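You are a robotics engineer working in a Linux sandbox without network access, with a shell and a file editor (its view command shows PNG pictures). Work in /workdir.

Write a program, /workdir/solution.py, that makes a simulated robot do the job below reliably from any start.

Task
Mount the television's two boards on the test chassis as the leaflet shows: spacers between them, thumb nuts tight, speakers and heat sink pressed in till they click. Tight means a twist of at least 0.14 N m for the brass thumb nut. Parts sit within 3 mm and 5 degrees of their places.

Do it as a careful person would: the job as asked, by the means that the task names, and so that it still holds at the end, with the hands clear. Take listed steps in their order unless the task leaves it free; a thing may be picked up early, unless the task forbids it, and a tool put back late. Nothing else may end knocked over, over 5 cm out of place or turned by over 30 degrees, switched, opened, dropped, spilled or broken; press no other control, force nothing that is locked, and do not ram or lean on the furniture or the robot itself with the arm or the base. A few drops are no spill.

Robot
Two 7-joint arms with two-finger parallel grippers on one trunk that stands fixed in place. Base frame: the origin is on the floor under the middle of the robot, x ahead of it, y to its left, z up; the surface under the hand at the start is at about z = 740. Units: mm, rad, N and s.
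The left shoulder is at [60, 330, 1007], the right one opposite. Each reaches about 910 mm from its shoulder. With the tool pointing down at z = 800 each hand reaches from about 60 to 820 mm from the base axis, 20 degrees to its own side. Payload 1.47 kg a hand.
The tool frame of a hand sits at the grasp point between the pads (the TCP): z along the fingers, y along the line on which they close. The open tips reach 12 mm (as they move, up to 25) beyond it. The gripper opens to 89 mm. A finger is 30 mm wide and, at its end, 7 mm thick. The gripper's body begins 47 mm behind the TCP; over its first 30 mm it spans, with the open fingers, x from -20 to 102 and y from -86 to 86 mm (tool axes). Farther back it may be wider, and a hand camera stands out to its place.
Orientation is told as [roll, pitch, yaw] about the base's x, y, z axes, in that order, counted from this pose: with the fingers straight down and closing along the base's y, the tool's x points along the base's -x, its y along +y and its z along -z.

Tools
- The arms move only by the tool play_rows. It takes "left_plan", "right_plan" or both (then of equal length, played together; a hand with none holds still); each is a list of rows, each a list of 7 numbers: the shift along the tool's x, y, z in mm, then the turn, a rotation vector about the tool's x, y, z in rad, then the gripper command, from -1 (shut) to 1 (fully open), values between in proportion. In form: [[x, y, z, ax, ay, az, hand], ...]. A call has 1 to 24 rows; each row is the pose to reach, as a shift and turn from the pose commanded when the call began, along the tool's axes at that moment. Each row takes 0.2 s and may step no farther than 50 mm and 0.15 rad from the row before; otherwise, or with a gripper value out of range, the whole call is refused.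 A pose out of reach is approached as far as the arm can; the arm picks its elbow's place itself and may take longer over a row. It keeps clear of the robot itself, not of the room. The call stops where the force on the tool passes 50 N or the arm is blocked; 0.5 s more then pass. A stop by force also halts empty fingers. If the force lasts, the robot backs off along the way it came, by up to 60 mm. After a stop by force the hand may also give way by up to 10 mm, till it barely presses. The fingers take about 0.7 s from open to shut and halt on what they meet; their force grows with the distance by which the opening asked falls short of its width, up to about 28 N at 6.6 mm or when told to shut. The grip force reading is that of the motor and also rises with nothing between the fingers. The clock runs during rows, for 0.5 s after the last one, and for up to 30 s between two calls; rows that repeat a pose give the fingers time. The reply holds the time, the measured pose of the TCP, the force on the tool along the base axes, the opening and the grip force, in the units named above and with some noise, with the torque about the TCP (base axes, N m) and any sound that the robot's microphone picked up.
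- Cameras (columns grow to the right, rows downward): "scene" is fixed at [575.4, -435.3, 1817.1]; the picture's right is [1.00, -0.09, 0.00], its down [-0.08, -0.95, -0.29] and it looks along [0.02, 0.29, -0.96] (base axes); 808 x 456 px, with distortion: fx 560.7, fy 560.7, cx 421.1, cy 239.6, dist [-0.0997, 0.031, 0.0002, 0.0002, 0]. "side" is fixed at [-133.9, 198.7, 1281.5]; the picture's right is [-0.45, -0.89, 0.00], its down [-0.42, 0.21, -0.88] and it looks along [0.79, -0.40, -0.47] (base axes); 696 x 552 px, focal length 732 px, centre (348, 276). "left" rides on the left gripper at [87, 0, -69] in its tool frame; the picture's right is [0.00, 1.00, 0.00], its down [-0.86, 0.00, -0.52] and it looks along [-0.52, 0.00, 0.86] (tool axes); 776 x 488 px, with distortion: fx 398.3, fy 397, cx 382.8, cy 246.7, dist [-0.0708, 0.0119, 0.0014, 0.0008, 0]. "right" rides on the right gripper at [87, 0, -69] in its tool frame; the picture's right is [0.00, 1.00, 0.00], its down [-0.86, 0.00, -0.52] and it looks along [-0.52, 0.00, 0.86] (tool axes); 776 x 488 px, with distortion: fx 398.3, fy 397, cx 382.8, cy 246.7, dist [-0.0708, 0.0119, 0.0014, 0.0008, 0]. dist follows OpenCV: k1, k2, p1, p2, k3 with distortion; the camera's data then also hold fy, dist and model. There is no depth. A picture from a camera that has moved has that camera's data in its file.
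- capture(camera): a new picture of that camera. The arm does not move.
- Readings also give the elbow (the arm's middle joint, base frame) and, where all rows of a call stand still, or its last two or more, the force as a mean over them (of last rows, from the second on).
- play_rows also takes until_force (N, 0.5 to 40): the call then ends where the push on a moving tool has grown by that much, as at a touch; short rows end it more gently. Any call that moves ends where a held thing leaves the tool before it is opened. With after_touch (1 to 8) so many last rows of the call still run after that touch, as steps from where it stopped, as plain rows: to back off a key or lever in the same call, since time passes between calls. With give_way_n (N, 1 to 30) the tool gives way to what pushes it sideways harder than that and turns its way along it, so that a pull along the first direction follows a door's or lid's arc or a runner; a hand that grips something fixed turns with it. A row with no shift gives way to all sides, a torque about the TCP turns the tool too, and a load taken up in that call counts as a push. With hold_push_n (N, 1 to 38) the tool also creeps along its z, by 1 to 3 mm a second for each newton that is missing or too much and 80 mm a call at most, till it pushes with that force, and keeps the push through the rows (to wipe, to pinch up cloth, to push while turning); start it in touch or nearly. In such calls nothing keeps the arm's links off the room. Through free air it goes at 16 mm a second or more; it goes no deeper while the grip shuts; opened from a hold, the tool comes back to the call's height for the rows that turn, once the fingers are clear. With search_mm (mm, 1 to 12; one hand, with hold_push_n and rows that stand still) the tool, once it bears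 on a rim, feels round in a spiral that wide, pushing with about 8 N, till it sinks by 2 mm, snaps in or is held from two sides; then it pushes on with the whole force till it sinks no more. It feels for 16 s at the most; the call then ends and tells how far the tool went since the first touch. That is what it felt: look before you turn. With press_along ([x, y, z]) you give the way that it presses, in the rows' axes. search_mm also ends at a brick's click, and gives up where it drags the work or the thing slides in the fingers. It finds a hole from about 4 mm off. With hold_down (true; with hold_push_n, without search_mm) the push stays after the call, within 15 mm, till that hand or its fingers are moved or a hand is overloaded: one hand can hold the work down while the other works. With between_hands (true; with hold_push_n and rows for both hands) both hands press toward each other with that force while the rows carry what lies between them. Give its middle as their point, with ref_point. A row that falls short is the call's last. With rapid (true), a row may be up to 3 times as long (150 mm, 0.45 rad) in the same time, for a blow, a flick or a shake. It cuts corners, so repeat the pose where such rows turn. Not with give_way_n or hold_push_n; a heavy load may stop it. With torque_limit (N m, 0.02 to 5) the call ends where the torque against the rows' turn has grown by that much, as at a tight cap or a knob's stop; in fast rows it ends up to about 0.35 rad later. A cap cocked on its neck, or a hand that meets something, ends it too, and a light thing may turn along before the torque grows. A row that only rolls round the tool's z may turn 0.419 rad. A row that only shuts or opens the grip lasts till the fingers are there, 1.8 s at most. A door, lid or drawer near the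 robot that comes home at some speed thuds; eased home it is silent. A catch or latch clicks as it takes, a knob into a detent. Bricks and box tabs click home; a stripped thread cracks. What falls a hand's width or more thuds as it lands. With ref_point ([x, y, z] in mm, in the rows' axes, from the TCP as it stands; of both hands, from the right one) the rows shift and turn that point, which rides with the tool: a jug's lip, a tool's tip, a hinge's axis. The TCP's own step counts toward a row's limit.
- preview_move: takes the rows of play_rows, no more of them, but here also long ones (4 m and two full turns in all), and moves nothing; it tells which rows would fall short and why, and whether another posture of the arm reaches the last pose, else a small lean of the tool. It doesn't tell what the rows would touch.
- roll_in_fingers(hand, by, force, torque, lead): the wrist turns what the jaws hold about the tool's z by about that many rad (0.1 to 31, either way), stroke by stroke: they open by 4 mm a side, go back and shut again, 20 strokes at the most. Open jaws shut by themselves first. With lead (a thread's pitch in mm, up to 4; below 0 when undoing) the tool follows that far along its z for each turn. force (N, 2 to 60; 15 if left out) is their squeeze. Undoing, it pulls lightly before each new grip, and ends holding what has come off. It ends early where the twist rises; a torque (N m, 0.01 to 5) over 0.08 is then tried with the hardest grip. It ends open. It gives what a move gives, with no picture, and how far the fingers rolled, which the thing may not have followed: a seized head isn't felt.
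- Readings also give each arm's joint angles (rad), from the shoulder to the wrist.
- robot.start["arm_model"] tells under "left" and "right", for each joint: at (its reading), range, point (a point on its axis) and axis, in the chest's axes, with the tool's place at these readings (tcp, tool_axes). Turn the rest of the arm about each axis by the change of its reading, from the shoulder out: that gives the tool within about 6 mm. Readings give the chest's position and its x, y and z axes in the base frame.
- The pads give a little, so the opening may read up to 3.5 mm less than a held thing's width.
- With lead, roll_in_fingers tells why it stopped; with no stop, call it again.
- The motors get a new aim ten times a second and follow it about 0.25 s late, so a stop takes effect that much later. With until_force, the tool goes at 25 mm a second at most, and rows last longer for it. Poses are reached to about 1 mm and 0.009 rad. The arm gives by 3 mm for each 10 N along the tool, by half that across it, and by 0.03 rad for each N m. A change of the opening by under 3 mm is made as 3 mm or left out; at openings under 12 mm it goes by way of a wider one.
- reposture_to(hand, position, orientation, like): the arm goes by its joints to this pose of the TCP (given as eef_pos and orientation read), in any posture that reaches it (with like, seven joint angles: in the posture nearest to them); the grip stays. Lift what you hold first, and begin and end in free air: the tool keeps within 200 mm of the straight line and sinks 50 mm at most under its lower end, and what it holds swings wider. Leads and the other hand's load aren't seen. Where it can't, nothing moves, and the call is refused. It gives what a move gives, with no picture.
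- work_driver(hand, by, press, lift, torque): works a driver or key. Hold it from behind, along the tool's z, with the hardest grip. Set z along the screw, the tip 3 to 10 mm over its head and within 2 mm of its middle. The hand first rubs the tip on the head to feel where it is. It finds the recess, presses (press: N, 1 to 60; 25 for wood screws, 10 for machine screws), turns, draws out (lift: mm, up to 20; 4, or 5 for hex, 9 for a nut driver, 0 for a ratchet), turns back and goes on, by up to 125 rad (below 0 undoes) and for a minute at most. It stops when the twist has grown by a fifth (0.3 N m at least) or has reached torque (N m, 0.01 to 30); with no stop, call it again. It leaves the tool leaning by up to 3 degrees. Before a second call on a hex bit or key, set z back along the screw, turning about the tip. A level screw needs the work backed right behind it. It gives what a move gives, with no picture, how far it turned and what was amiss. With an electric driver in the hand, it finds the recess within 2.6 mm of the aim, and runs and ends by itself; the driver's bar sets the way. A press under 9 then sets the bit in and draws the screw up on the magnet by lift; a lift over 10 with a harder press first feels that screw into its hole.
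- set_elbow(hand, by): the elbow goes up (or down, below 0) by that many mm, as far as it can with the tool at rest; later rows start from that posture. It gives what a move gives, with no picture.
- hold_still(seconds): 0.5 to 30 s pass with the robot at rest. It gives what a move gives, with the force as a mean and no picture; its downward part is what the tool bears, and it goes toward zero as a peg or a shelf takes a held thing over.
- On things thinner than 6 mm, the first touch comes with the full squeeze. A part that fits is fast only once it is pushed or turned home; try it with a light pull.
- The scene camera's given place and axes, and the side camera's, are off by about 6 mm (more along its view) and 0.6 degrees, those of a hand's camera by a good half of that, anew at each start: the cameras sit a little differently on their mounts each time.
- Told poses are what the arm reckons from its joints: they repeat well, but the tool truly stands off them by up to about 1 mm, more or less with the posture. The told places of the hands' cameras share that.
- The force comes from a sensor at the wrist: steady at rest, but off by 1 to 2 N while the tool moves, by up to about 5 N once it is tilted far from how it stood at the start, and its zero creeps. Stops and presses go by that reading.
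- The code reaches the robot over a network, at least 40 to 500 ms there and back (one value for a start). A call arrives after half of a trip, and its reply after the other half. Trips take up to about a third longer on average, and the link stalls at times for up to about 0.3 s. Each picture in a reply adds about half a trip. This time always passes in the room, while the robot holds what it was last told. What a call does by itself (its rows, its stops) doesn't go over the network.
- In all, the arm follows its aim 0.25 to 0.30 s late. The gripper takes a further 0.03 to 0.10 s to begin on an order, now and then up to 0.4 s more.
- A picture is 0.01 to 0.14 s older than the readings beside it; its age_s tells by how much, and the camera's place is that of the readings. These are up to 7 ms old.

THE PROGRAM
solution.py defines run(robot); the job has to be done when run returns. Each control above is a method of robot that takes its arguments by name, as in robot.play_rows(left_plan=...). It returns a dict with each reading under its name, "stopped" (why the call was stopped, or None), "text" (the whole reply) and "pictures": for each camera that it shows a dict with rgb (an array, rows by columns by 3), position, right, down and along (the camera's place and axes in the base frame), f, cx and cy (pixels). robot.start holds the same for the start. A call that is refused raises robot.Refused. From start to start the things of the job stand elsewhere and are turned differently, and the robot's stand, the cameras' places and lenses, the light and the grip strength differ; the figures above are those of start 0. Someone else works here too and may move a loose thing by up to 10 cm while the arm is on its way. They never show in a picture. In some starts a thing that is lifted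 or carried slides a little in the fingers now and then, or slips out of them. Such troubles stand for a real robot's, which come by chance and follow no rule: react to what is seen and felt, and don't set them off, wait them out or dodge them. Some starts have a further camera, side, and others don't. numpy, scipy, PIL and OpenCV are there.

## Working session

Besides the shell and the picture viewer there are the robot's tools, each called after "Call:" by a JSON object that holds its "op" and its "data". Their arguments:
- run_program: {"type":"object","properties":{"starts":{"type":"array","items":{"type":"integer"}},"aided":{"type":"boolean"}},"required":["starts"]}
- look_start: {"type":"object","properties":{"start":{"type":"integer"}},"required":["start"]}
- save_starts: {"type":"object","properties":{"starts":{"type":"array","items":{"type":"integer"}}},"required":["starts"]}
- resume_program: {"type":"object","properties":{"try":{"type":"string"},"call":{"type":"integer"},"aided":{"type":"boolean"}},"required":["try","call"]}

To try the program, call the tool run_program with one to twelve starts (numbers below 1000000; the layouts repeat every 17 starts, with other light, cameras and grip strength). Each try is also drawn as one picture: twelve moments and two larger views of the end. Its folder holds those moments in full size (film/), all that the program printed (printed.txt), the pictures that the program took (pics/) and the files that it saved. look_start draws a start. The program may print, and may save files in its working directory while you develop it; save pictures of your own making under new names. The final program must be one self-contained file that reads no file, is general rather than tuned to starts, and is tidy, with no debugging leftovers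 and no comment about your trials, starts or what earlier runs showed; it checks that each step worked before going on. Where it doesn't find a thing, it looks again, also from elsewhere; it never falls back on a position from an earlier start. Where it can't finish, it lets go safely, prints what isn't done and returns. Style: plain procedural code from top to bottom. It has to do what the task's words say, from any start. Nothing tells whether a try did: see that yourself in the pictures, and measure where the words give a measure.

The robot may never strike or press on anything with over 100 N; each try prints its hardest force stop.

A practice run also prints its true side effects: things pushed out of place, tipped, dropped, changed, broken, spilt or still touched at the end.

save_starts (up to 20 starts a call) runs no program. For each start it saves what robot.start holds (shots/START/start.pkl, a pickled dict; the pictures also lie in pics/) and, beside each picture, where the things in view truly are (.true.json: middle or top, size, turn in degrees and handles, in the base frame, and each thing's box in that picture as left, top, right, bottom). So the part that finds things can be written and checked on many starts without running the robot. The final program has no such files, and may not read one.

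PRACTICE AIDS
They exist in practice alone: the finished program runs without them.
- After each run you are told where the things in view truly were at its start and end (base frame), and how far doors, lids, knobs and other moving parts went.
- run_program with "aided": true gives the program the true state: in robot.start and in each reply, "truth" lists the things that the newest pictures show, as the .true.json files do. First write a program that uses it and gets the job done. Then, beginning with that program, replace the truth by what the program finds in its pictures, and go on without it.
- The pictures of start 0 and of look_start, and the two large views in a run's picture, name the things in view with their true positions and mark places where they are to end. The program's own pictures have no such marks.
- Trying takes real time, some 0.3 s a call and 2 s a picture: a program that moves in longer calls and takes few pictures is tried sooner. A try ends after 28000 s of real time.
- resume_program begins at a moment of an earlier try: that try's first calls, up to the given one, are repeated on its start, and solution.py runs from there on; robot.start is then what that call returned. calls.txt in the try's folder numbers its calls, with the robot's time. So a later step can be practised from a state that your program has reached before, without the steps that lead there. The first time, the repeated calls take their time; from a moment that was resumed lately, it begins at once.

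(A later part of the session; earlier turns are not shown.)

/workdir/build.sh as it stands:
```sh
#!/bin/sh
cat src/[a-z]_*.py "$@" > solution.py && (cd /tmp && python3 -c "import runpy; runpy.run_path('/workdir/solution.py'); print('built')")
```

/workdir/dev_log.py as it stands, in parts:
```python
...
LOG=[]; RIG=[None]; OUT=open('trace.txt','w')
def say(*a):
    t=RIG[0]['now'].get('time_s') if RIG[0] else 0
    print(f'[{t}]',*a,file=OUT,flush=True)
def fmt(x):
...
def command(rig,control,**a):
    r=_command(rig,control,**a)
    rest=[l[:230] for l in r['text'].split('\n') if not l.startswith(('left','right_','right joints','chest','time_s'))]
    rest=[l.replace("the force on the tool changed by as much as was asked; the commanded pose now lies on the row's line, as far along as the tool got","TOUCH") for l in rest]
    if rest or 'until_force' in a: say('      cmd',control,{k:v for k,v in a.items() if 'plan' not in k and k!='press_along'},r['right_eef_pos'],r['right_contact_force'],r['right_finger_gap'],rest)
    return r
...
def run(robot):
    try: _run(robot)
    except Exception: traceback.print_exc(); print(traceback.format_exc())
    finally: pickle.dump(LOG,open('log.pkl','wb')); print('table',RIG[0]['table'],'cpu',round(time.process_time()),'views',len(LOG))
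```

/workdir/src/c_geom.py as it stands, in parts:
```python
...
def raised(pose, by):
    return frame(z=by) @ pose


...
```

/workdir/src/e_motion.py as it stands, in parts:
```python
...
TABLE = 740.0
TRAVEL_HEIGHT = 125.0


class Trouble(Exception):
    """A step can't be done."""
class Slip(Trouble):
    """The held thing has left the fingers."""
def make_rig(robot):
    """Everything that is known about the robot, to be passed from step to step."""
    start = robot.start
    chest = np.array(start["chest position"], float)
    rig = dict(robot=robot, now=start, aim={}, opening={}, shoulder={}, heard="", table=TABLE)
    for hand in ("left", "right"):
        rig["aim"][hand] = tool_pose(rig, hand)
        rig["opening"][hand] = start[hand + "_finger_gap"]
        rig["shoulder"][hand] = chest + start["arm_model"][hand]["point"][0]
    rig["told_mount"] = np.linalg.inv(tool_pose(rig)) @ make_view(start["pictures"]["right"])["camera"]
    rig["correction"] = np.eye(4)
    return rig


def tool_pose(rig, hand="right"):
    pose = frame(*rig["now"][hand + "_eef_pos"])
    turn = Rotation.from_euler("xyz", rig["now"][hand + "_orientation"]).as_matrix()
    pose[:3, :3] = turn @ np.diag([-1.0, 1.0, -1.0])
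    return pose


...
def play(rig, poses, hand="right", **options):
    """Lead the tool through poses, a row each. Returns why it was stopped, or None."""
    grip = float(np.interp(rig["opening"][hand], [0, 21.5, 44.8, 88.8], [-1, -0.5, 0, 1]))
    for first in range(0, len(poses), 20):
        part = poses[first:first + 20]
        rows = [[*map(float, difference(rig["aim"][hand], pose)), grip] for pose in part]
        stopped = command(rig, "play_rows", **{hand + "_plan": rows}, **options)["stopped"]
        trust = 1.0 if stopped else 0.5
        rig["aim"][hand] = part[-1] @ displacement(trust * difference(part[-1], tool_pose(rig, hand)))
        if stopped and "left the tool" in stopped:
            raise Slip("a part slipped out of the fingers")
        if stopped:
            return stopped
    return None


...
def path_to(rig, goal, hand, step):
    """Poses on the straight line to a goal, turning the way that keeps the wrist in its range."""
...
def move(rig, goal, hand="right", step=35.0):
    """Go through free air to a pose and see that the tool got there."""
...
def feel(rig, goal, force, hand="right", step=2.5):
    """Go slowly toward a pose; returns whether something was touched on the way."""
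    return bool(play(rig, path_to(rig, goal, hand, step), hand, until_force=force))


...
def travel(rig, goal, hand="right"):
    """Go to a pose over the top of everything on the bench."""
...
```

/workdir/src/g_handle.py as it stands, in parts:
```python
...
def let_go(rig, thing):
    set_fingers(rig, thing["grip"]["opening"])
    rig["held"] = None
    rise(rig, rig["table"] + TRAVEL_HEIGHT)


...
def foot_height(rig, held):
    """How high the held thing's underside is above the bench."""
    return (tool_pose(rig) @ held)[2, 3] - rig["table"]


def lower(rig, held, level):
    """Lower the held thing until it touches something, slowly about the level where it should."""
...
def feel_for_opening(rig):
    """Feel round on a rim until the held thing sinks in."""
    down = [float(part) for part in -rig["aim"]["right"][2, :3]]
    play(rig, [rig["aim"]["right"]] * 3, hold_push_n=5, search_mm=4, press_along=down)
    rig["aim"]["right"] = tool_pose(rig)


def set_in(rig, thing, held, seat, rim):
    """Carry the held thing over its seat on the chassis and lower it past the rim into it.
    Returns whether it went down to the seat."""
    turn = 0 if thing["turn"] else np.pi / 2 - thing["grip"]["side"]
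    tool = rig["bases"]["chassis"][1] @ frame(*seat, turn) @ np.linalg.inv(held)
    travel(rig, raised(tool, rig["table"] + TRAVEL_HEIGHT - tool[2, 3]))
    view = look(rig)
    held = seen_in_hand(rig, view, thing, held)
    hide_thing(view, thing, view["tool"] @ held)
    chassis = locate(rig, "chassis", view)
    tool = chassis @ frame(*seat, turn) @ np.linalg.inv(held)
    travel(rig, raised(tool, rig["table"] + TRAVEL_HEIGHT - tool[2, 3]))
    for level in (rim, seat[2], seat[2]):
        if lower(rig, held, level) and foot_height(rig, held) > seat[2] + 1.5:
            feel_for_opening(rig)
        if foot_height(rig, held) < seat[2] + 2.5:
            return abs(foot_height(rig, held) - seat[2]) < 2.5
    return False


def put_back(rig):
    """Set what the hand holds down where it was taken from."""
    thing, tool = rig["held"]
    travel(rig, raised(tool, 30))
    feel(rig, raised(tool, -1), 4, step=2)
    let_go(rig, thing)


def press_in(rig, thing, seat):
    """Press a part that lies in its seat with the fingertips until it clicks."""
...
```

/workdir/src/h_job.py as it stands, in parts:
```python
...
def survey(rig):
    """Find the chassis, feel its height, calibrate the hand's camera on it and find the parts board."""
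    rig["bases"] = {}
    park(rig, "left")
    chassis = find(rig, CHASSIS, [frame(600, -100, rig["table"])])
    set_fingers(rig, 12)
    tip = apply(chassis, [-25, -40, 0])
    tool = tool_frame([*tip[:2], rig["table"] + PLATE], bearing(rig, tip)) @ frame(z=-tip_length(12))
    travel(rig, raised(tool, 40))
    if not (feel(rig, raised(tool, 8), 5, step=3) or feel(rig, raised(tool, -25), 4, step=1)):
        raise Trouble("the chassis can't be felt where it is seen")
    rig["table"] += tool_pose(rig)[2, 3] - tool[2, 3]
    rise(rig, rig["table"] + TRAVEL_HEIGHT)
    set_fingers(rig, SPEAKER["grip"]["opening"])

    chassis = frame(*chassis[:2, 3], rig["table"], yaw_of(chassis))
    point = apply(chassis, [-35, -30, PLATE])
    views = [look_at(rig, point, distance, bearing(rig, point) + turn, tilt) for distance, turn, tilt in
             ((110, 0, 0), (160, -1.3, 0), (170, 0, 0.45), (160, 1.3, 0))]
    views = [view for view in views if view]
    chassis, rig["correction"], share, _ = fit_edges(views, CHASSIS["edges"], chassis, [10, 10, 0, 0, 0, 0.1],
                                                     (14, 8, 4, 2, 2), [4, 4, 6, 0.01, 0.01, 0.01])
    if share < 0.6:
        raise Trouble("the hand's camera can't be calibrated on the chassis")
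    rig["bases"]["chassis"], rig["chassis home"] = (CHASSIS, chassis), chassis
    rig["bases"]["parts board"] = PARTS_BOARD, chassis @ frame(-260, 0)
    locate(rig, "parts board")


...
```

```bash
cd /workdir; ls runs/021_start0; cut -c1-330 runs/021_start0/trace.txt
```

```text
calls.txt
film
film.png
log.pkl
pics
printed.txt
solution.py
trace.txt
[2.6] find  chassis [<600.0 -100.0 740.0 0.0d>] ...
[9.0]   match_drawing view0 chassis <600.0 -100.0 740.0 0.0d> 260 -> [[0.62161 <686.0 -138.0 740.0 -43.0d>] [0.32260567 <466.0 0.0 740.0 43.0d>]]
[9.0]     fit [view0] share 0.99 n 307/436 [-0.4 -0.2 -4.9] [ 0.   0.  -1.1]
[9.0]   measure view0 chassis <686.0 -138.0 740.0 -43.0d> -> <685.7 -139.5 735.1 -44.4d>
[9.0]   find  chassis [<600.0 -100.0 740.0 0.0d>] -> <685.7 -139.5 735.1 -44.4d>
[19.4]       cmd play_rows {'until_force': 5} [640.0, -151.0, 781.9] [0.2, 0.0, -0.1] 12.5 []
[22.4]       cmd play_rows {'until_force': 4} [639.8, -150.6, 774.5] [-0.1, 0.0, 0.3] 12.5 ['stopped in row 11 (right hand): TOUCH']
[39.0]     fit [view1 view2 view3 view4] share 0.97 n 1097/436 [ 1.8 -0.   0. ] [ 0.  0. -8.] [ 1.1  1.  -5.   2.4 -2.8  7.5]
[39.0] find  parts board [<502.5 42.5 740.8 -44.8d>] ...
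[42.2]   match_drawing view5 parts board <502.5 42.5 740.8 -44.8d> 260 -> [[0.49959853 <472.0 11.8 740.8 -48.7d>] [0.37935987 <670.4 -129.1 740.8 41.3d>]]
[42.2]     fit [view5] share 0.97 n 147/164 [-0.5  0.3 -1.4] [0.  0.  3.3]
[42.2]   measure view5 parts board <472.0 11.8 740.8 -48.7d> -> <475.3 12.1 739.3 -49.3d>
[42.2]   find  parts board [<502.5 42.5 740.8 -44.8d>] -> <475.3 12.1 739.3 -49.3d>
[42.2] mount  speaker [<528.3 57.8 748.8 -49.3d>] [-122 0 9] 15 10 press_in ...
[42.2] take_hold  speaker [<528.3 57.8 748.8 -49.3d>] <600.4 -54.8 749.8 -44.8d> ...
[42.2] find  speaker [<528.3 57.8 748.8 -49.3d>] ...
[44.7]   match_drawing view6 speaker <528.3 57.8 748.8 -49.3d> 130 -> [[0.8709608 <514.6 92.1 748.8 -49.3d>] [0.7575998 <559.6 39.8 748.8 -49.3d>] [0.48624927 <550.1 -30.4 748.8 -45.4d>] [0.458095 <570.8 -9.9 748.8 -45.4d>]]
[44.7]     fit [view6] share 1.00 n 124/124 [-0.3 -0.1  0. ] [ 0.  0. -0.]
[44.7]   measure view6 speaker <514.6 92.1 748.8 -49.3d> -> <514.4 92.3 748.8 -49.3d>
[44.7]   find  speaker [<528.3 57.8 748.8 -49.3d>] -> <514.4 92.3 748.8 -49.3d>
[50.0]     fit [view7] share 0.99 n 123/124 [ 0.1 -0.4  0. ] [ 0.  0. -1.]
[50.0]   measure view7 speaker <514.4 92.3 748.8 -49.3d> -> <514.1 92.0 748.8 -49.3d>
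[53.9]       cmd play_rows {'until_force': 6} [510.9, 88.5, 782.1] [-0.4, -0.2, 0.3] 45.5 []
[55.0]     fit [view8] share 0.99 n 92/124 [-0.  -0.1  0. ] [ 0.  0. -0.]
[55.0]   measure view8 speaker <514.1 92.0 748.8 -49.3d> -> <514.3 92.0 748.8 -49.3d>
[55.0]   take_hold  speaker [<528.3 57.8 748.8 -49.3d>] <600.4 -54.8 749.8 -44.8d> -> <-1.3 0.2 33.5 90.1d>
[57.2] set_in  speaker <-1.3 0.2 33.5 90.1d> [-122 0 10] 15 ...
[60.7]     fit [view9] share 0.99 n 91/124 [-0.   0.3  0.4] [4.8 1.8 0.6]
[60.7]   seen_in_hand  view9 speaker <-1.3 0.2 33.5 90.1d> -> <-0.9 0.1 33.2 90.1d>
[60.7]     fit [view9] share 0.97 n 161/436 [ 0.4 -0.1  0. ] [0.  0.  0.7]
[60.7]   measure view9 chassis <686.9 -140.8 740.8 -44.8d> -> <686.6 -140.6 740.8 -44.8d>
[67.8]       cmd play_rows {'until_force': 5} [595.6, -58.6, 791.1] [-0.4, 0.2, -0.3] 34.0 []
[70.2]       cmd play_rows {'until_force': 3} [595.6, -58.5, 788.8] [-0.4, 0.0, 0.5] 34.0 ['stopped in row 8 (right hand): TOUCH']
[70.2]   lower  <-0.9 0.1 33.2 90.1d> 15 -> True
[80.0]       cmd play_rows {'hold_push_n': 5, 'search_mm': 4} [595.3, -60.3, 784.4] [-0.7, -0.3, 1.4] 34.0 ['the right tool went since the first touch: [-0.7, -1.9, -4.7]', 'stopped in row 3 (right hand): it sank and bears again, or is held from two sides; the commanded pose is now the measured one']
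[80.0]   set_in  speaker <-1.3 0.2 33.5 90.1d> [-122 0 10] 15 -> True
[83.0] press_in  speaker [-122 0 9] ...
[83.0]     fit [view10] share 0.80 n 225/436 [ 0.1 -0.2  0. ] [ 0.   0.  -3.4]
[83.0]   measure view10 chassis <686.6 -140.6 740.8 -44.8d> -> <685.5 -141.8 740.8 -44.3d>
[90.4]       cmd play_rows {'until_force': 5} [598.1, -56.8, 800.5] [0.0, -0.1, 0.0] 21.2 []
[95.7]       cmd play_rows {'until_force': 22} [600.1, -55.9, 796.3] [-4.2, -1.7, 16.1] 16.0 ['heard: snap']
[98.2]       cmd play_rows {'until_force': 22} [600.6, -56.4, 796.0] [-11.6, -5.8, 32.5] 17.5 []
[101.0]   press_in  speaker [-122 0 9] -> True
[101.0]     fit [view11] share 0.97 n 258/430 [ 0.3 -0.   0. ] [0.  0.  1.6]
[101.0]   measure view11 chassis <685.5 -141.8 740.8 -44.3d> -> <685.7 -142.1 740.8 -44.3d>
[101.0]     fit [view11] share 0.97 n 117/124 [-0.   0.2  0. ] [ 0.   0.  -2.4]
[101.0]   measure view11 speaker <598.3 -56.9 749.8 -44.3d> -> <598.3 -56.9 749.8 -44.4d>
[101.0]   sits  speaker [-122 0 9] -> True
[101.0]   mount  speaker [<528.3 57.8 748.8 -49.3d>] [-122 0 9] 15 10 press_in -> None
[101.0] mount  speaker [<528.3 57.8 748.8 -49.3d>] [122 0 9] 15 10 press_in ...
[101.0] take_hold  speaker [<528.3 57.8 748.8 -49.3d>] <773.1 -227.2 749.8 -44.3d> ...
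[103.9] find  speaker [<528.3 57.8 748.8 -49.3d>] ...
[105.9]   match_drawing view12 speaker <528.3 57.8 748.8 -49.3d> 130 -> [[0.7915963 <559.6 39.8 748.8 -49.3d>] [0.4870227 <550.1 -30.4 748.8 -45.4d>] [0.43364608 <570.8 -9.9 748.8 -45.4d>] [0.38656667 <549.5 103.7 748.8 -139.3d>]]
[105.9]     fit [view12] share 1.00 n 124/124 [ 0.2 -0.2  0. ] [ 0.   0.  -0.8]
[105.9]   measure view12 speaker <559.6 39.8 748.8 -49.3d> -> <560.0 39.0 748.8 -49.3d>
[105.9]   find  speaker [<528.3 57.8 748.8 -49.3d>] -> <560.0 39.0 748.8 -49.3d>
[111.4]     fit [view13] share 1.00 n 124/124 [-0.1  0.   0. ] [0.  0.  0.3]
[111.4]   measure view13 speaker <560.0 39.0 748.8 -49.3d> -> <560.0 39.1 748.8 -49.3d>
[115.4]       cmd play_rows {'until_force': 6} [556.9, 35.9, 781.9] [-0.4, 0.0, 0.2] 45.5 []
[117.2]     fit [view14] share 0.97 n 90/124 [ 0.  -0.2  0. ] [0.  0.  0.4]
[117.2]   measure view14 speaker <560.0 39.1 748.8 -49.3d> -> <559.9 39.2 748.8 -49.3d>
[117.2]   take_hold  speaker [<528.3 57.8 748.8 -49.3d>] <773.1 -227.2 749.8 -44.3d> -> <-1.6 0.2 33.5 90.2d>
[119.3] set_in  speaker <-1.6 0.2 33.5 90.2d> [122 0 10] 15 ...
[124.7]     fit [view15] share 0.99 n 91/124 [-0.1  0.3  0.3] [3.9 2.6 0.1]
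[124.7]   seen_in_hand  view15 speaker <-1.6 0.2 33.5 90.2d> -> <-1.3 0.1 33.2 90.2d>
[124.7]     fit [view15] share 0.95 n 135/430 [ 0.2 -0.3  0. ] [0.  0.  0.4]
[124.7]   measure view15 chassis <685.7 -142.1 740.8 -44.3d> -> <685.6 -141.4 740.8 -44.2d>
[131.9]       cmd play_rows {'until_force': 5} [769.5, -230.4, 791.4] [-0.6, 0.1, -0.5] 34.0 []
[134.5]       cmd play_rows {'until_force': 3} [769.7, -230.2, 785.8] [0.5, 0.2, -0.4] 34.0 []
[134.5]   lower  <-1.3 0.1 33.2 90.2d> 15 -> False
[134.5]   set_in  speaker <-1.6 0.2 33.5 90.2d> [122 0 10] 15 -> True
[137.4] press_in  speaker [122 0 9] ...
[137.4]     fit [view16] share 0.75 n 189/430 [-0.5 -0.4  0. ] [0.  0.  0.2]
[137.4]   measure view16 chassis <685.6 -141.4 740.8 -44.2d> -> <685.9 -141.3 740.8 -44.2d>
[144.6]       cmd play_rows {'until_force': 5} [781.4, -218.2, 802.8] [-0.6, 0.1, 0.3] 21.2 []
[149.4]       cmd play_rows {'until_force': 22} [782.6, -218.1, 799.2] [-4.8, -0.3, 13.0] 21.2 []
[152.3]       cmd play_rows {'until_force': 22} [783.1, -218.4, 798.3] [-7.5, 0.0, 24.1] 18.0 ['heard: snap']
[153.8]       cmd play_rows {} [780.8, -218.3, 819.9] [-0.4, 0.2, 0.0] 20.8 ['stopped in row 3 (right hand): the held thing left the tool; the commanded pose is now the measured one']
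```

```bash
cd /workdir; python3 - <<'EOF'
s=open('src/e_motion.py').read()
s=s.replace('''        if stopped and "left the tool" in stopped:
            raise Slip("a part slipped out of the fingers")
''','''        if stopped and LEFT_TOOL in stopped and rig["held"]:
            raise Slip("a part slipped out of the fingers")
''')
s=s.replace('''        if stopped:
            raise Trouble(f"the {hand} arm was stopped''','''        if stopped and LEFT_TOOL not in stopped:
            raise Trouble(f"the {hand} arm was stopped''')
s=s.replace('TRAVEL_HEIGHT = 125.0\n','TRAVEL_HEIGHT = 125.0\nLEFT_TOOL = "left the tool"\n')
s=s.replace('heard="", table=TABLE)','heard="", held=None, table=TABLE)')
s=s.replace('''len(poses), 20):
        part = poses[first:first + 20]''','''len(poses), 24):
        part = poses[first:first + 24]''')
open('src/e_motion.py','w').write(s)
s=open('src/g_handle.py').read()
s=s.replace('''    for level in (rim, seat[2], seat[2]):
        if lower(rig, held, level) and foot_height(rig, held) > seat[2] + 1.5:
            feel_for_opening(rig)
        if foot_height(rig, held) < seat[2] + 2.5:
            return abs(foot_height(rig, held) - seat[2]) < 2.5
    return False
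''','''    move(rig, raised(tool, rim - seat[2] + 10), step=15)
    if not (lower(rig, held, rim) or lower(rig, held, seat[2])):
        return False
    for _ in range(2):
        if foot_height(rig, held) > seat[2] + 1.5:
            feel_for_opening(rig)
    return abs(foot_height(rig, held) - seat[2]) < 2.5
''')
s=s.replace('''    travel(rig, raised(tool, 30))
    feel(rig, raised(tool, 4), 5, step=4)
    for force in (22, 28, 34):
        if not rig["heard"]:
            feel(rig, raised(tool, -16), force, step=0.8)
''','''    travel(rig, raised(tool, 14))
    if feel(rig, raised(tool, -3), 4, step=1.5):
        touch = rig["aim"]["right"]
        for depth in np.arange(5.0, 14, 1.5):
            if rig["heard"] or rig["now"]["right_contact_force"][2] > 33:
                break
            play(rig, path_to(rig, raised(touch, -depth), "right", 1.5))
''')
open('src/g_handle.py','w').write(s)
s=open('src/h_job.py').read()
s=s.replace('    rig["held"] = None\n','')
s=s.replace('rig["table"] += tool_pose(rig)[2, 3] - tool[2, 3]','rig["table"] += tool_pose(rig)[2, 3] - tool[2, 3] - 0.4')
open('src/h_job.py','w').write(s)
s=open('dev_log.py').read()
s=s.replace("if rest or 'until_force' in a:","if rest or 'until_force' in a or abs(r['right_contact_force'][2])>6:")
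s=s.replace("print(f'[{t}]',","print(f'[{t} {time.time()-T0:.0f}]',").replace("LOG=[];","T0=time.time(); LOG=[];")
s=s.replace("'views',len(LOG))","'views',len(LOG),'real',round(time.time()-T0),time.ctime(T0))")
open('dev_log.py','w').write(s)
EOF
./build.sh dev_log.py
```

```text
built
```

Call:
{"op": "run_program", "data": {"starts": [1,3]}}

```text
start 1: the program ran to its end; ended at 632 s after 365 calls; force stops 0; side effects: none; picture: runs/022_start1/film.png
truly, at the start (base frame, mm): steel test chassis middle [676.0, 6.0, 771.0], turned -39.0 degrees; orange television supply board middle [794.0, -325.0, 771.0], turned -43.0 degrees; green television signal board middle [893.0, -218.0, 770.0], turned -43.0 degrees; white nylon spacer middle [402.0, 146.0, 761.0], turned -47.0 degrees; white nylon spacer middle [463.0, 90.0, 761.0], turned 153.0 degrees; white nylon spacer middle [365.0, 112.0, 761.0], turned -47.0 degrees; white nylon spacer middle [427.0, 44.0, 761.0], turned -47.0 degrees; brass thumb nut middle [396.0, 78.0, 754.0], turned -47.0 degrees; brass thumb nut middle [326.0, 76.0, 754.0], turned -47.0 degrees; brass thumb nut middle [357.0, 42.0, 754.0], turned -47.0 degrees; brass thumb nut middle [389.0, 8.0, 754.0], turned -47.0 degrees; finned heat sink middle [433.0, 112.0, 756.0], turned -47.0 degrees; black oblong speaker middle [469.0, 194.0, 759.0], turned -47.0 degrees; black oblong speaker middle [517.0, 142.0, 759.0], turned -47.0 degrees; red t-shirt middle [638.0, 340.0, 772.0], its own corners (two of the hem, then the upper outer ends) [[579.0, 392.0, 741.0], [636.0, 347.0, 741.0], [603.0, 235.0, 741.0], [654.0, 433.0, 741.0]], the middle of its top edge [681.0, 265.0, 745.0], 20% lying open; pegged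 parts board middle [433.0, 112.0, 748.0], turned -47.0 degrees
truly, at the end (base frame, mm): steel test chassis middle [622.0, -41.0, 771.0], turned -39.0 degrees; orange television supply board middle [621.0, -41.0, 768.0], turned -39.0 degrees; green television signal board middle [624.0, -39.0, 812.0], turned -40.0 degrees; white nylon spacer middle [537.0, -32.0, 772.0], turned -67.0 degrees; white nylon spacer middle [648.0, -123.0, 772.0], turned 94.0 degrees; white nylon spacer middle [596.0, 42.0, 772.0], turned -69.0 degrees; white nylon spacer middle [697.0, -41.0, 772.0], turned -60.0 degrees; brass thumb nut middle [396.0, 78.0, 754.0], turned -47.0 degrees; brass thumb nut middle [326.0, 76.0, 754.0], turned -47.0 degrees; brass thumb nut middle [357.0, 42.0, 754.0], turned -47.0 degrees; brass thumb nut middle [389.0, 8.0, 754.0], turned -47.0 degrees; finned heat sink middle [432.0, 113.0, 756.0], turned -47.0 degrees; black oblong speaker middle [527.0, 36.0, 760.0], turned -39.0 degrees; black oblong speaker middle [716.0, -118.0, 760.0], turned -40.0 degrees; door middle [258.0, 752.0, 999.0], turned to 0.0 degrees (shut 0.0, open 100.0)
truly, parts that move: door turns from 0 (shut) to 100 (open) degrees: 0 at the start, 0 to 0 on the way, 0 at the end
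Done: find the chassis
Done: press the speakers into their clips
Done: set the supply board on the studs
Done: put the spacers on the studs
Stopped, since no chassis is to be found. Not done: set the signal board on the spacers; tighten the thumb nuts; press the heat sink onto its chip; slide the chassis back to its place
table 740.28 cpu 159 views 91 real 982 Fri Dec 25 12:06:35 2026

start 3: the program ran to its end; ended at 528 s after 322 calls; force stops 0; side effects: none; picture: runs/022_start3/film.png
truly, at the start (base frame, mm): steel test chassis middle [658.0, 35.0, 771.0], turned -48.0 degrees; orange television supply board middle [794.0, -289.0, 771.0], turned -44.0 degrees; green television signal board middle [894.0, -183.0, 770.0], turned -44.0 degrees; white nylon spacer middle [412.0, 220.0, 761.0], turned -42.0 degrees; white nylon spacer middle [489.0, 162.0, 761.0], turned 106.0 degrees; white nylon spacer middle [396.0, 190.0, 761.0], turned 80.0 degrees; white nylon spacer middle [447.0, 121.0, 761.0], turned -42.0 degrees; brass thumb nut middle [420.0, 147.0, 754.0], turned 57.0 degrees; brass thumb nut middle [343.0, 144.0, 754.0], turned -42.0 degrees; brass thumb nut middle [377.0, 113.0, 754.0], turned -42.0 degrees; brass thumb nut middle [411.0, 82.0, 754.0], turned -42.0 degrees; finned heat sink middle [446.0, 189.0, 756.0], turned -42.0 degrees; black oblong speaker middle [475.0, 274.0, 759.0], turned -42.0 degrees; black oblong speaker middle [528.0, 217.0, 759.0], turned 17.0 degrees; red t-shirt middle [638.0, 410.0, 772.0], its own corners (two of the hem, then the upper outer ends) [[579.0, 463.0, 741.0], [636.0, 418.0, 741.0], [603.0, 306.0, 741.0], [654.0, 503.0, 741.0]], the middle of its top edge [681.0, 335.0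, 745.0], 20% lying open; pegged parts board middle [446.0, 189.0, 748.0], turned -42.0 degrees
truly, at the end (base frame, mm): steel test chassis middle [613.0, -12.0, 771.0], turned -48.0 degrees; orange television supply board middle [613.0, -13.0, 768.0], turned -48.0 degrees; green television signal board middle [613.0, -12.0, 795.0], turned -48.0 degrees; white nylon spacer middle [600.0, 73.0, 772.0], turned -73.0 degrees; white nylon spacer middle [626.0, -97.0, 772.0], turned 82.0 degrees; white nylon spacer middle [530.0, 10.0, 772.0], turned 74.0 degrees; white nylon spacer middle [686.0, -24.0, 772.0], turned -67.0 degrees; brass thumb nut middle [420.0, 147.0, 754.0], turned 57.0 degrees; brass thumb nut middle [343.0, 144.0, 754.0], turned -42.0 degrees; brass thumb nut middle [377.0, 113.0, 754.0], turned -42.0 degrees; brass thumb nut middle [411.0, 82.0, 754.0], turned -42.0 degrees; finned heat sink middle [446.0, 189.0, 756.0], turned -42.0 degrees; black oblong speaker middle [531.0, 78.0, 760.0], turned -48.0 degrees; black oblong speaker middle [695.0, -102.0, 760.0], turned -48.0 degrees; door middle [258.0, 823.0, 999.0], turned to 0.0 degrees (shut 0.0, open 100.0); pegged parts board middle [446.0, 189.0, 748.0], turned -42.0 degrees
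truly, parts that move: door turns from 0 (shut) to 100 (open) degrees: 0 at the start, 0 to 0 on the way, 0 at the end
Done: find the chassis
Done: press the speakers into their clips
Done: set the supply board on the studs
Done: put the spacers on the studs
Stopped, since the board rest can't be gripped. Not done: set the signal board on the spacers; tighten the thumb nuts; press the heat sink onto its chip; slide the chassis back to its place
table 740.18 cpu 104 views 77 real 778 Fri Dec 25 12:06:36 2026
```

```bash
cd /workdir; cat > tv.sh <<'EOF'
#!/bin/sh
# tv.sh run from to : trace between two sim times
awk -v a=$2 -v b=$3 '{t=substr($1,2)+0} t>=a && t<=b' runs/$1/trace.txt | sed 's/the commanded pose is now the measured one//; s/(right hand)//; s/the right tool went since the first touch/went/; s/play_rows //' | cut -c1-${4:-230}
EOF
chmod +x tv.sh; grep -n "mount \|slide " runs/022_start1/trace.txt | cut -c1-120; ./tv.sh 022_start1 400 520
```

```text
14:[37.5 50] mount  speaker [<484.5 160.5 748.3 -47.5d>] [-122 0 9] 15 10 press_in ...
51:[88.4 126]   mount  speaker [<484.5 160.5 748.3 -47.5d>] [-122 0 9] 15 10 press_in -> None
52:[88.4 126] mount  speaker [<484.5 160.5 748.3 -47.5d>] [122 0 9] 15 10 press_in ...
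89:[137.5 199]   mount  speaker [<484.5 160.5 748.3 -47.5d>] [122 0 9] 15 10 press_in -> None
95:[140.5 206] mount  supply board [<794.4 -323.9 761.1 -43.3d>] [0 0 17] 62 ...
124:[195.8 296]   mount  supply board [<794.4 -323.9 761.1 -43.3d>] [0 0 17] 62 -> None
125:[195.8 296] slide  chassis <673.7 4.9 740.3 -39.3d> <618.5 -45.8 740.3 -39.3d> ...
196:[308.7 478]   slide  chassis <673.7 4.9 740.3 -39.3d> <618.5 -45.8 740.3 -39.3d> -> <622.1 -40.4 740.4 -39.6d>
202:[314.3 488] mount  spacer [<403.4 86.1 748.3 -47.5d>] [-72 -47 19] 62 ...
232:[346.9 537]   mount  spacer [<403.4 86.1 748.3 -47.5d>] [-72 -47 19] 62 -> None
233:[346.9 537] mount  spacer [<403.4 86.1 748.3 -47.5d>] [-72 47 19] 62 ...
263:[377.1 584]   mount  spacer [<403.4 86.1 748.3 -47.5d>] [-72 47 19] 62 -> None
264:[377.1 584] mount  spacer [<403.4 86.1 748.3 -47.5d>] [58 47 19] 62 ...
292:[409.1 639]   mount  spacer [<403.4 86.1 748.3 -47.5d>] [58 47 19] 62 -> None
293:[409.1 639] mount  spacer [<403.4 86.1 748.3 -47.5d>] [72 -47 19] 62 ...
331:[455.9 707]   mount  spacer [<403.4 86.1 748.3 -47.5d>] [72 -47 19] 62 -> None
332:[455.9 707] slide  board rest <844.5 -270.8 741.1 -43.3d> <820.5 -296.3 741.1 -43.3d> ...
348:[479.8 743]   slide  board rest <844.5 -270.8 741.1 -43.3d> <820.5 -296.3 741.1 -43.3d> -> <821.2 -294.9 739.5 -43.5
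349:[479.8 743] mount  signal board [<871.3 -241.9 759.7 -43.5d>] [0 0 45] 62 ...
[400.4 621]       cmd {'until_force': 3} [697.1, -39.9, 837.2] [-0.6, -0.1, 0.7] 11.8 ['stopped in row 9 : TOUCH']
[400.4 621]   lower  <-0.9 0.1 35.9 89.6d> 62 -> True
[406.8 634]       cmd {'hold_push_n': 5, 'search_mm': 4} [697.2, -40.3, 795.2] [-1.2, -0.9, 0.3] 11.8 ['went: [0.1, -0.2, -29.2]', 'stopped in row 3 : it sank and bears again, or is held from two sides; ']
[406.8 634]   set_in  spacer <-0.9 0.1 35.9 89.6d> [58 47 19] 62 -> True
[409.1 639]     fit [view58] share 0.78 n 479/684 [ 0.3 -0.1  0. ] [ 0.   0.  -0.4]
[409.1 639]   measure view58 chassis <622.1 -39.9 740.3 -39.6d> -> <622.3 -40.2 740.3 -39.7d>
[409.1 639]     fit [view58] share 0.90 n 47/52 [-0. -0.  0.] [0. 0. 0.]
[409.1 639]   measure view58 spacer <697.0 -41.0 759.3 -39.7d> -> <697.5 -40.3 759.3 -39.7d>
[409.1 639]   sits  spacer [58 47 19] -> True
[409.1 639]   mount  spacer [<403.4 86.1 748.3 -47.5d>] [58 47 19] 62 -> None
[409.1 639] mount  spacer [<403.4 86.1 748.3 -47.5d>] [72 -47 19] 62 ...
[409.1 639] take_hold  spacer [<403.4 86.1 748.3 -47.5d>] <647.7 -122.3 759.3 -39.7d> ...
[409.1 639] find  spacer [<403.4 86.1 748.3 -47.5d>] ...
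[413.9 646]   match_drawing view59 spacer <403.4 86.1 748.3 -47.5d> 130 -> [[0.8399184 <463.8 90.6 748.3 -47.5d>] [0.65818405 <397.9 80.4 748.3 -47.5d>] [0.65646166 <360.6 46.2 748.3 -47.5d>] [0.6459149 <330.9 78.6 748.3 -47.5d>]]
[413.9 646]     fit [view59] share 1.00 n 52/52 [ 0.2 -0.1  0. ] [0. 0. 0.]
[413.9 646]   measure view59 spacer <463.8 90.6 748.3 -47.5d> -> <463.8 90.4 748.3 -47.5d>
[413.9 646]   find  spacer [<403.4 86.1 748.3 -47.5d>] -> <463.8 90.4 748.3 -26.6d>
[417.7 650]     fit [view60] share 1.00 n 52/52 [ 0.2 -0.2  0. ] [0. 0. 0.]
[417.7 650]   measure view60 spacer <463.8 90.4 748.3 -26.6d> -> <463.3 90.5 748.3 -26.6d>
[421.2 653]       cmd {'until_force': 6} [463.4, 90.7, 787.3] [-0.3, -0.3, 0.4] 24.4 ['stopped in row 7 : TOUCH']
[422.7 655] find  spacer [<463.8 90.4 748.3 -26.6d> <403.4 86.1 748.3 -47.5d>] ...
[424.9 658]   match_drawing view61 spacer <463.8 90.4 748.3 -26.6d> 130 -> [[0.901163 <464.0 90.9 748.3 -26.6d>] [0.62861603 <400.7 80.7 748.3 -26.6d>] [0.60993385 <392.8 14.7 748.3 -26.6d>] [0.5736335 <376.4 113.6 748.3 -26.6d>]]
[424.9 658]     fit [view61] share 1.00 n 52/52 [-0.2 -0.2  0. ] [ 0.  0. -0.]
[424.9 658]   measure view61 spacer <464.0 90.9 748.3 -26.6d> -> <463.7 90.8 748.3 -26.6d>
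[424.9 658]   find  spacer [<463.8 90.4 748.3 -26.6d> <403.4 86.1 748.3 -47.5d>] -> <463.7 90.8 748.3 -26.6d>
[429.2 664]     fit [view62] share 0.85 n 44/52 [-0.3 -0.2  0. ] [0. 0. 0.]
[429.2 664]   measure view62 spacer <463.7 90.8 748.3 19.2d> -> <463.6 90.5 748.3 19.2d>
[432.3 667]       cmd {'until_force': 6} [463.8, 90.3, 783.6] [-0.2, -0.1, 0.3] 24.4 []
[433.3 669]     fit [view63] share 0.75 n 27/52 [-0. -0.  0.] [0. 0. 0.]
[433.3 669]   measure view63 spacer <463.6 90.5 748.3 19.2d> -> <463.5 90.6 748.3 19.2d>
[433.3 669]   take_hold  spacer [<403.4 86.1 748.3 -47.5d>] <647.7 -122.3 759.3 -39.7d> -> <-0.6 0.1 35.1 90.2d>
[434.9 671] set_in  spacer <-0.6 0.1 35.1 90.2d> [72 -47 19] 62 ...
[438.9 680]     fit [view64] share 0.64 n 23/52 [-0.  -0.  -0.1] [ 0.  0. -0.]
[438.9 680]   seen_in_hand  view64 spacer <-0.6 0.1 35.1 90.2d> -> <-0.6 0.1 35.2 90.2d>
[438.9 681]     fit [view64] share 0.79 n 305/684 [-0.1 -0.2  0. ] [0.  0.  0.2]
[438.9 681]   measure view64 chassis <622.3 -40.2 740.3 -39.7d> -> <623.1 -40.2 740.3 -39.7d>
[443.5 687]       cmd {'until_force': 5} [648.6, -122.1, 840.7] [-0.4, -0.3, 0.3] 12.9 []
[445.9 690]       cmd {'until_force': 3} [648.4, -122.1, 834.4] [-0.2, -0.3, 0.6] 12.9 []
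[445.9 690]   lower  <-0.6 0.1 35.2 90.2d> 62 -> False
[447.6 693]       cmd {'until_force': 5} [648.4, -122.1, 823.5] [-0.6, -0.2, 0.7] 12.9 ['stopped in row 5 : TOUCH']
[447.6 693]   lower  <-0.6 0.1 35.2 90.2d> 19 -> True
[453.4 702]       cmd {'hold_push_n': 5, 'search_mm': 4} [648.3, -122.6, 794.2] [-1.0, -0.2, 1.2] 12.9 ['went: [-0.3, -0.5, -29.3]', 'stopped in row 3 : it sank and bears again, or is held from two sides; ']
[453.4 702]   set_in  spacer <-0.6 0.1 35.1 90.2d> [72 -47 19] 62 -> True
[455.9 707]     fit [view65] share 0.79 n 323/704 [-0.1 -0.5  0. ] [ 0.   0.  -0.1]
[455.9 707]   measure view65 chassis <623.1 -40.2 740.3 -39.7d> -> <623.1 -40.0 740.3 -39.7d>
[455.9 707]     fit [view65] share 0.73 n 38/52 [-0.2 -0.2  0. ] [0. 0. 0.]
[455.9 707]   measure view65 spacer <648.6 -122.1 759.3 -39.7d> -> <648.9 -121.9 759.3 -39.7d>
[455.9 707]   sits  spacer [72 -47 19] -> True
[455.9 707]   mount  spacer [<403.4 86.1 748.3 -47.5d>] [72 -47 19] 62 -> None
[455.9 707] slide  board rest <844.5 -270.8 741.1 -43.3d> <820.5 -296.3 741.1 -43.3d> ...
[455.9 707] take_hold  board rest [<844.5 -270.8 741.1 -43.3d>] <820.5 -296.3 741.1 -43.3d> ...
[458.3 709] find  board rest [<844.5 -270.8 741.1 -43.3d>] ...
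[460.7 716]   match_drawing view66 board rest <844.5 -270.8 741.1 -43.3d> 260 -> [[0.7866039 <843.1 -272.3 741.1 -43.3d>] [0.44985834 <932.5 -139.4 741.1 148.7d>]]
[460.7 717]     fit [view66] share 0.94 n 326/444 [ 0.1  0.4 -1.3] [0.  0.  0.6]
[460.7 717]   measure view66 board rest <843.1 -272.3 741.1 -43.3d> -> <844.3 -271.1 739.8 -43.3d>
[460.7 717]   find  board rest [<844.5 -270.8 741.1 -43.3d>] -> <844.3 -271.1 739.8 -43.3d>
[468.4 726]     fit [view67] share 0.70 n 105/444 [-0.   0.3 -0.4] [ 0.   0.  -0.2]
[468.4 726]   measure view67 board rest <844.3 -271.1 739.8 -43.3d> -> <844.0 -271.4 739.4 -43.3d>
[472.7 730]       cmd {'until_force': 6} [749.6, -310.5, 777.5] [-0.3, -0.1, 0.0] 30.0 []
[473.9 734]     fit [view68] share 0.60 n 59/444 [-0.  -0.2  0. ] [0.  0.  3.4]
[473.9 734]   measure view68 board rest <844.0 -271.4 739.4 -43.3d> -> <842.8 -270.7 739.4 -43.7d>
[473.9 734]   take_hold  board rest [<844.5 -270.8 741.1 -43.3d>] <820.5 -296.3 741.1 -43.3d> -> <82.8 40.8 55.7 90.2d>
[477.0 739]       cmd {'until_force': 25} [728.4, -335.7, 777.5] [1.2, 0.6, -0.6] 10.0 []
[479.8 743]     fit [view69] share 0.76 n 146/444 [-0.4  0.2  0. ] [ 0.  -0.  -0.5]
[479.8 743]   measure view69 board rest <821.3 -296.3 739.5 -43.5d> -> <821.2 -294.9 739.5 -43.5d>
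[479.8 743]   slide  board rest <844.5 -270.8 741.1 -43.3d> <820.5 -296.3 741.1 -43.3d> -> <821.2 -294.9 739.5 -43.5d>
[479.8 743] mount  signal board [<871.3 -241.9 759.7 -43.5d>] [0 0 45] 62 ...
[479.8 743] take_hold  signal board [<871.3 -241.9 759.7 -43.5d>] <623.1 -40.0 785.3 -39.7d> ...
[482.0 745] find  signal board [<871.3 -241.9 759.7 -43.5d>] ...
[484.0 751]   match_drawing view70 signal board <871.3 -241.9 759.7 -43.5d> 260 -> [[0.809102 <869.9 -240.5 759.7 -43.5d>]]
[484.0 752]     fit [view70] share 0.98 n 196/200 [-0.3  0.4  0.8] [0.  0.  1.1]
[484.0 752]   measure view70 signal board <869.9 -240.5 759.7 -43.5d> -> <870.8 -240.8 760.5 -43.4d>
[484.0 752]   find  signal board [<871.3 -241.9 759.7 -43.5d>] -> <870.8 -240.8 760.5 -43.4d>
[490.6 759]     fit [view71] share 0.98 n 112/200 [-0.2 -0.3  0.1] [-0.  -0.  -0.7]
[490.6 759]   measure view71 signal board <870.8 -240.8 760.5 -43.4d> -> <871.4 -240.9 760.7 -43.5d>
[494.0 762]       cmd {'until_force': 6} [843.0, -235.9, 794.8] [-0.5, 0.7, 0.9] 25.5 []
[495.0 765]     fit [view72] share 1.00 n 114/200 [-0.1  0.4  0. ] [ 0.  0. -8.]
[495.0 765]   measure view72 signal board <871.4 -240.9 760.7 -43.5d> -> <873.0 -239.7 760.7 -43.9d>
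[495.0 765]   take_hold  signal board [<871.3 -241.9 759.7 -43.5d>] <623.1 -40.0 785.3 -39.7d> -> <0.2 -16.7 41.5 0.7d>
[496.8 767] set_in  signal board <0.2 -16.7 41.5 0.7d> [0 0 45] 62 ...
[503.1 774]     fit [view73] share 1.00 n 114/200 [ 0.2 -0.  -0.1] [-0.6  5.1  1.4]
[503.1 774]   seen_in_hand  view73 signal board <0.2 -16.7 41.5 0.7d> -> <0.2 -16.6 41.7 0.6d>
[503.1 775]     fit [view73] share 0.78 n 78/704 [-0.2  0.5  0. ] [ 0.  0. -3.]
[503.1 775]   measure view73 chassis <623.1 -40.0 740.3 -39.7d> -> <623.3 -39.5 740.3 -39.8d>
[507.8 779]       cmd {'until_force': 5} [594.0, -36.8, 840.1] [-0.5, 0.5, -0.4] 14.1 []
[510.4 782]       cmd {'until_force': 3} [594.4, -36.6, 836.9] [-0.5, 0.4, 1.1] 14.1 ['stopped in row 10 : TOUCH']
[510.4 782]   lower  <0.2 -16.6 41.7 0.6d> 62 -> True
[515.8 789]       cmd {'hold_push_n': 5, 'search_mm': 4} [593.3, -39.2, 820.4] [-1.1, 0.8, 0.6] 14.1 ['went: [-0.9, -2.3, -16.3]', 'stopped in row 3 : it sank and bears again, or is held from two sides; ']
[515.8 789]   set_in  signal board <0.2 -16.7 41.5 0.7d> [0 0 45] 62 -> True
[517.9 795]     fit [view74] share 0.62 n 223/624 [-0.7 -1.2  0. ] [ 0.   0.  14.8]
[517.9 795]   measure view74 chassis <623.3 -39.5 740.3 -39.8d> -> <623.0 -39.9 740.3 -39.6d>
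[517.9 795]     fit [view74] share 0.70 n 80/200 [0.  0.6 0. ] [  0.    0.  -14.7]
[517.9 795]   measure view74 signal board <623.0 -39.9 785.3 -39.6d> -> <625.1 -39.8 785.3 -40.5d>
[517.9 795]   sits  signal board [0 0 45] -> False
[517.9 795] take_hold  signal board [<623.3 -39.5 785.3 -39.8d> <871.3 -241.9 759.7 -43.5d>] <623.3 -39.5 785.3 -39.8d> ...
[517.9 795] find  signal board [<623.3 -39.5 785.3 -39.8d> <871.3 -241.9 759.7 -43.5d>] ...
```

```bash
cd /workdir; ./tv.sh 022_start3 430 500
```

```text
[430.6 649] set_in  signal board <2.5 -17.3 40.7 0.1d> [0 0 45] 62 ...
[435.0 656]     fit [view62] share 1.00 n 114/200 [-0.1 -0.1  0.3] [-1.   0.9  1.3]
[435.0 656]   seen_in_hand  view62 signal board <2.5 -17.3 40.7 0.1d> -> <2.6 -17.2 40.3 0.0d>
[435.0 658]     fit [view62] share 0.80 n 86/704 [-0.2 -1.1  0. ] [ 0.   0.  10.3]
[435.0 658]   measure view62 chassis <611.9 -11.9 740.2 -47.5d> -> <612.4 -12.1 740.2 -47.6d>
[440.4 664]       cmd {'until_force': 5} [583.8, -6.5, 838.6] [-0.1, 0.1, -0.8] 14.0 []
[443.1 668]       cmd {'until_force': 3} [584.3, -6.6, 832.2] [-0.1, 0.0, -0.9] 14.0 []
[443.1 668]   lower  <2.6 -17.2 40.3 0.0d> 62 -> False
[444.4 670]       cmd {'until_force': 5} [584.3, -6.4, 820.5] [-0.1, 0.1, -0.7] 14.0 []
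[446.1 673]       cmd {'until_force': 3} [584.3, -6.4, 818.8] [-0.1, 0.1, 0.2] 14.0 ['stopped in row 6 : TOUCH']
[446.1 673]   lower  <2.6 -17.2 40.3 0.0d> 45 -> True
[446.1 673]   set_in  signal board <2.5 -17.3 40.7 0.1d> [0 0 45] 62 -> True
[448.5 680]     fit [view63] share 0.80 n 292/624 [-0.  -0.4  0. ] [0. 0. 1.]
[448.5 680]   measure view63 chassis <612.4 -12.1 740.2 -47.6d> -> <612.1 -12.3 740.2 -47.5d>
[448.5 680]     fit [view63] share 0.97 n 113/200 [-0.3 -0.1  0. ] [ 0.   0.  -2.7]
[448.5 680]   measure view63 signal board <612.1 -12.3 785.2 -47.5d> -> <612.2 -12.5 785.2 -47.7d>
[448.5 680]   sits  signal board [0 0 45] -> True
[448.5 680]   mount  signal board [<859.8 -217.1 760.0 -43.1d>] [0 0 45] 62 -> None
[448.5 680] slide  board rest <809.9 -270.5 740.1 -43.1d> <844.3 -235.2 740.8 -43.4d> ...
[448.5 680] take_hold  board rest [<809.9 -270.5 740.1 -43.1d>] <844.3 -235.2 740.8 -43.4d> ...
[451.6 682] find  board rest [<809.9 -270.5 740.1 -43.1d>] ...
[456.8 689]   match_drawing view64 board rest <809.9 -270.5 740.1 -43.1d> 260 -> [[0.631355 <809.9 -270.5 740.1 -43.1d>]]
[456.8 689]     fit [view64] share 0.83 n 194/292 [-0.7  0.3 -0.5] [ 0. -0.  0.]
[456.8 689]   measure view64 board rest <809.9 -270.5 740.1 -43.1d> -> <810.5 -270.6 739.6 -43.1d>
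[456.8 689]   find  board rest [<809.9 -270.5 740.1 -43.1d>] -> <810.5 -270.6 739.6 -43.1d>
[462.2 696]     fit [view65] share 0.54 n 74/292 [-0.2 -0.8 -0.5] [ 0.   0.  -0.4]
[462.2 696]   measure view65 board rest <810.5 -270.6 739.6 -43.1d> -> None
[462.2 696] find  board rest [<810.5 -270.6 739.6 -43.1d> <809.9 -270.5 740.1 -43.1d>] ...
[466.5 702]   match_drawing view66 board rest <810.5 -270.6 739.6 -43.1d> 260 -> [[0.62523454 <809.0 -269.2 739.6 -43.1d>]]
[466.5 703]     fit [view66] share 0.84 n 196/292 [-0.6  0.2 -0.4] [0.  0.  0.3]
[466.5 703]   measure view66 board rest <809.0 -269.2 739.6 -43.1d> -> <810.5 -270.3 739.2 -43.1d>
[466.5 703]   find  board rest [<810.5 -270.6 739.6 -43.1d> <809.9 -270.5 740.1 -43.1d>] -> <810.5 -270.3 739.2 -43.1d>
[472.9 710]     fit [view67] share 0.55 n 75/292 [0.2 0.1 0.2] [-0.  -0.  -1.3]
[472.9 710]   measure view67 board rest <810.5 -270.3 739.2 -43.1d> -> <809.8 -270.4 739.4 -43.1d>
[477.0 713]       cmd {'until_force': 6} [715.6, -309.3, 776.8] [-0.3, 0.0, 0.2] 30.5 []
[478.3 717]     fit [view68] share 0.35 n 34/292 [-0.5 -0.8  0. ] [0.  0.  0.5]
[478.3 717]   measure view68 board rest <809.8 -270.4 739.4 -43.1d> -> None
[482.1 722] find  board rest [<810.5 -270.3 739.2 -43.1d> <810.5 -270.6 739.6 -43.1d> <809.9 -270.5 740.1 -43.1d>] ...
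[484.2 727]   match_drawing view69 board rest <810.5 -270.3 739.2 -43.1d> 260 -> [[0.63168764 <807.6 -267.6 739.2 -43.1d>]]
[484.2 728]     fit [view69] share 0.83 n 195/292 [0.3 0.2 0.5] [-0.  -0.   1.5]
[484.2 728]   measure view69 board rest <807.6 -267.6 739.2 -43.1d> -> <808.8 -268.4 739.7 -43.0d>
[484.2 728]   find  board rest [<810.5 -270.3 739.2 -43.1d> <810.5 -270.6 739.6 -43.1d> <809.9 -270.5 740.1 -43.1d>] -> <808.8 -268.4 739.7 -43.0d>
[490.0 736]     fit [view70] share 0.54 n 73/292 [ 0.  -0.8 -0.8] [ 0.   0.  -1.5]
[490.0 736]   measure view70 board rest <808.8 -268.4 739.7 -43.0d> -> None
[490.0 736] find  board rest [<808.8 -268.4 739.7 -43.0d> <810.5 -270.3 739.2 -43.1d> <810.5 -270.6 739.6 -43.1d> <809.9 -270.5 740.1 -43.1d>] ...
[494.3 742]   match_drawing view71 board rest <808.8 -268.4 739.7 -43.0d> 260 -> [[0.628209 <808.8 -268.4 739.7 -43.0d>]]
[494.3 743]     fit [view71] share 0.83 n 192/292 [ 0.3 -0.1 -0.2] [ 0.   0.  -0.2]
[494.3 743]   measure view71 board rest <808.8 -268.4 739.7 -43.0d> -> <809.0 -268.7 739.5 -43.0d>
[494.3 743]   find  board rest [<808.8 -268.4 739.7 -43.0d> <810.5 -270.3 739.2 -43.1d> <810.5 -270.6 739.6 -43.1d> <809.9 -270.5 740.1 -43.1d>] -> <809.0 -268.7 739.5 -43.0d>
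```

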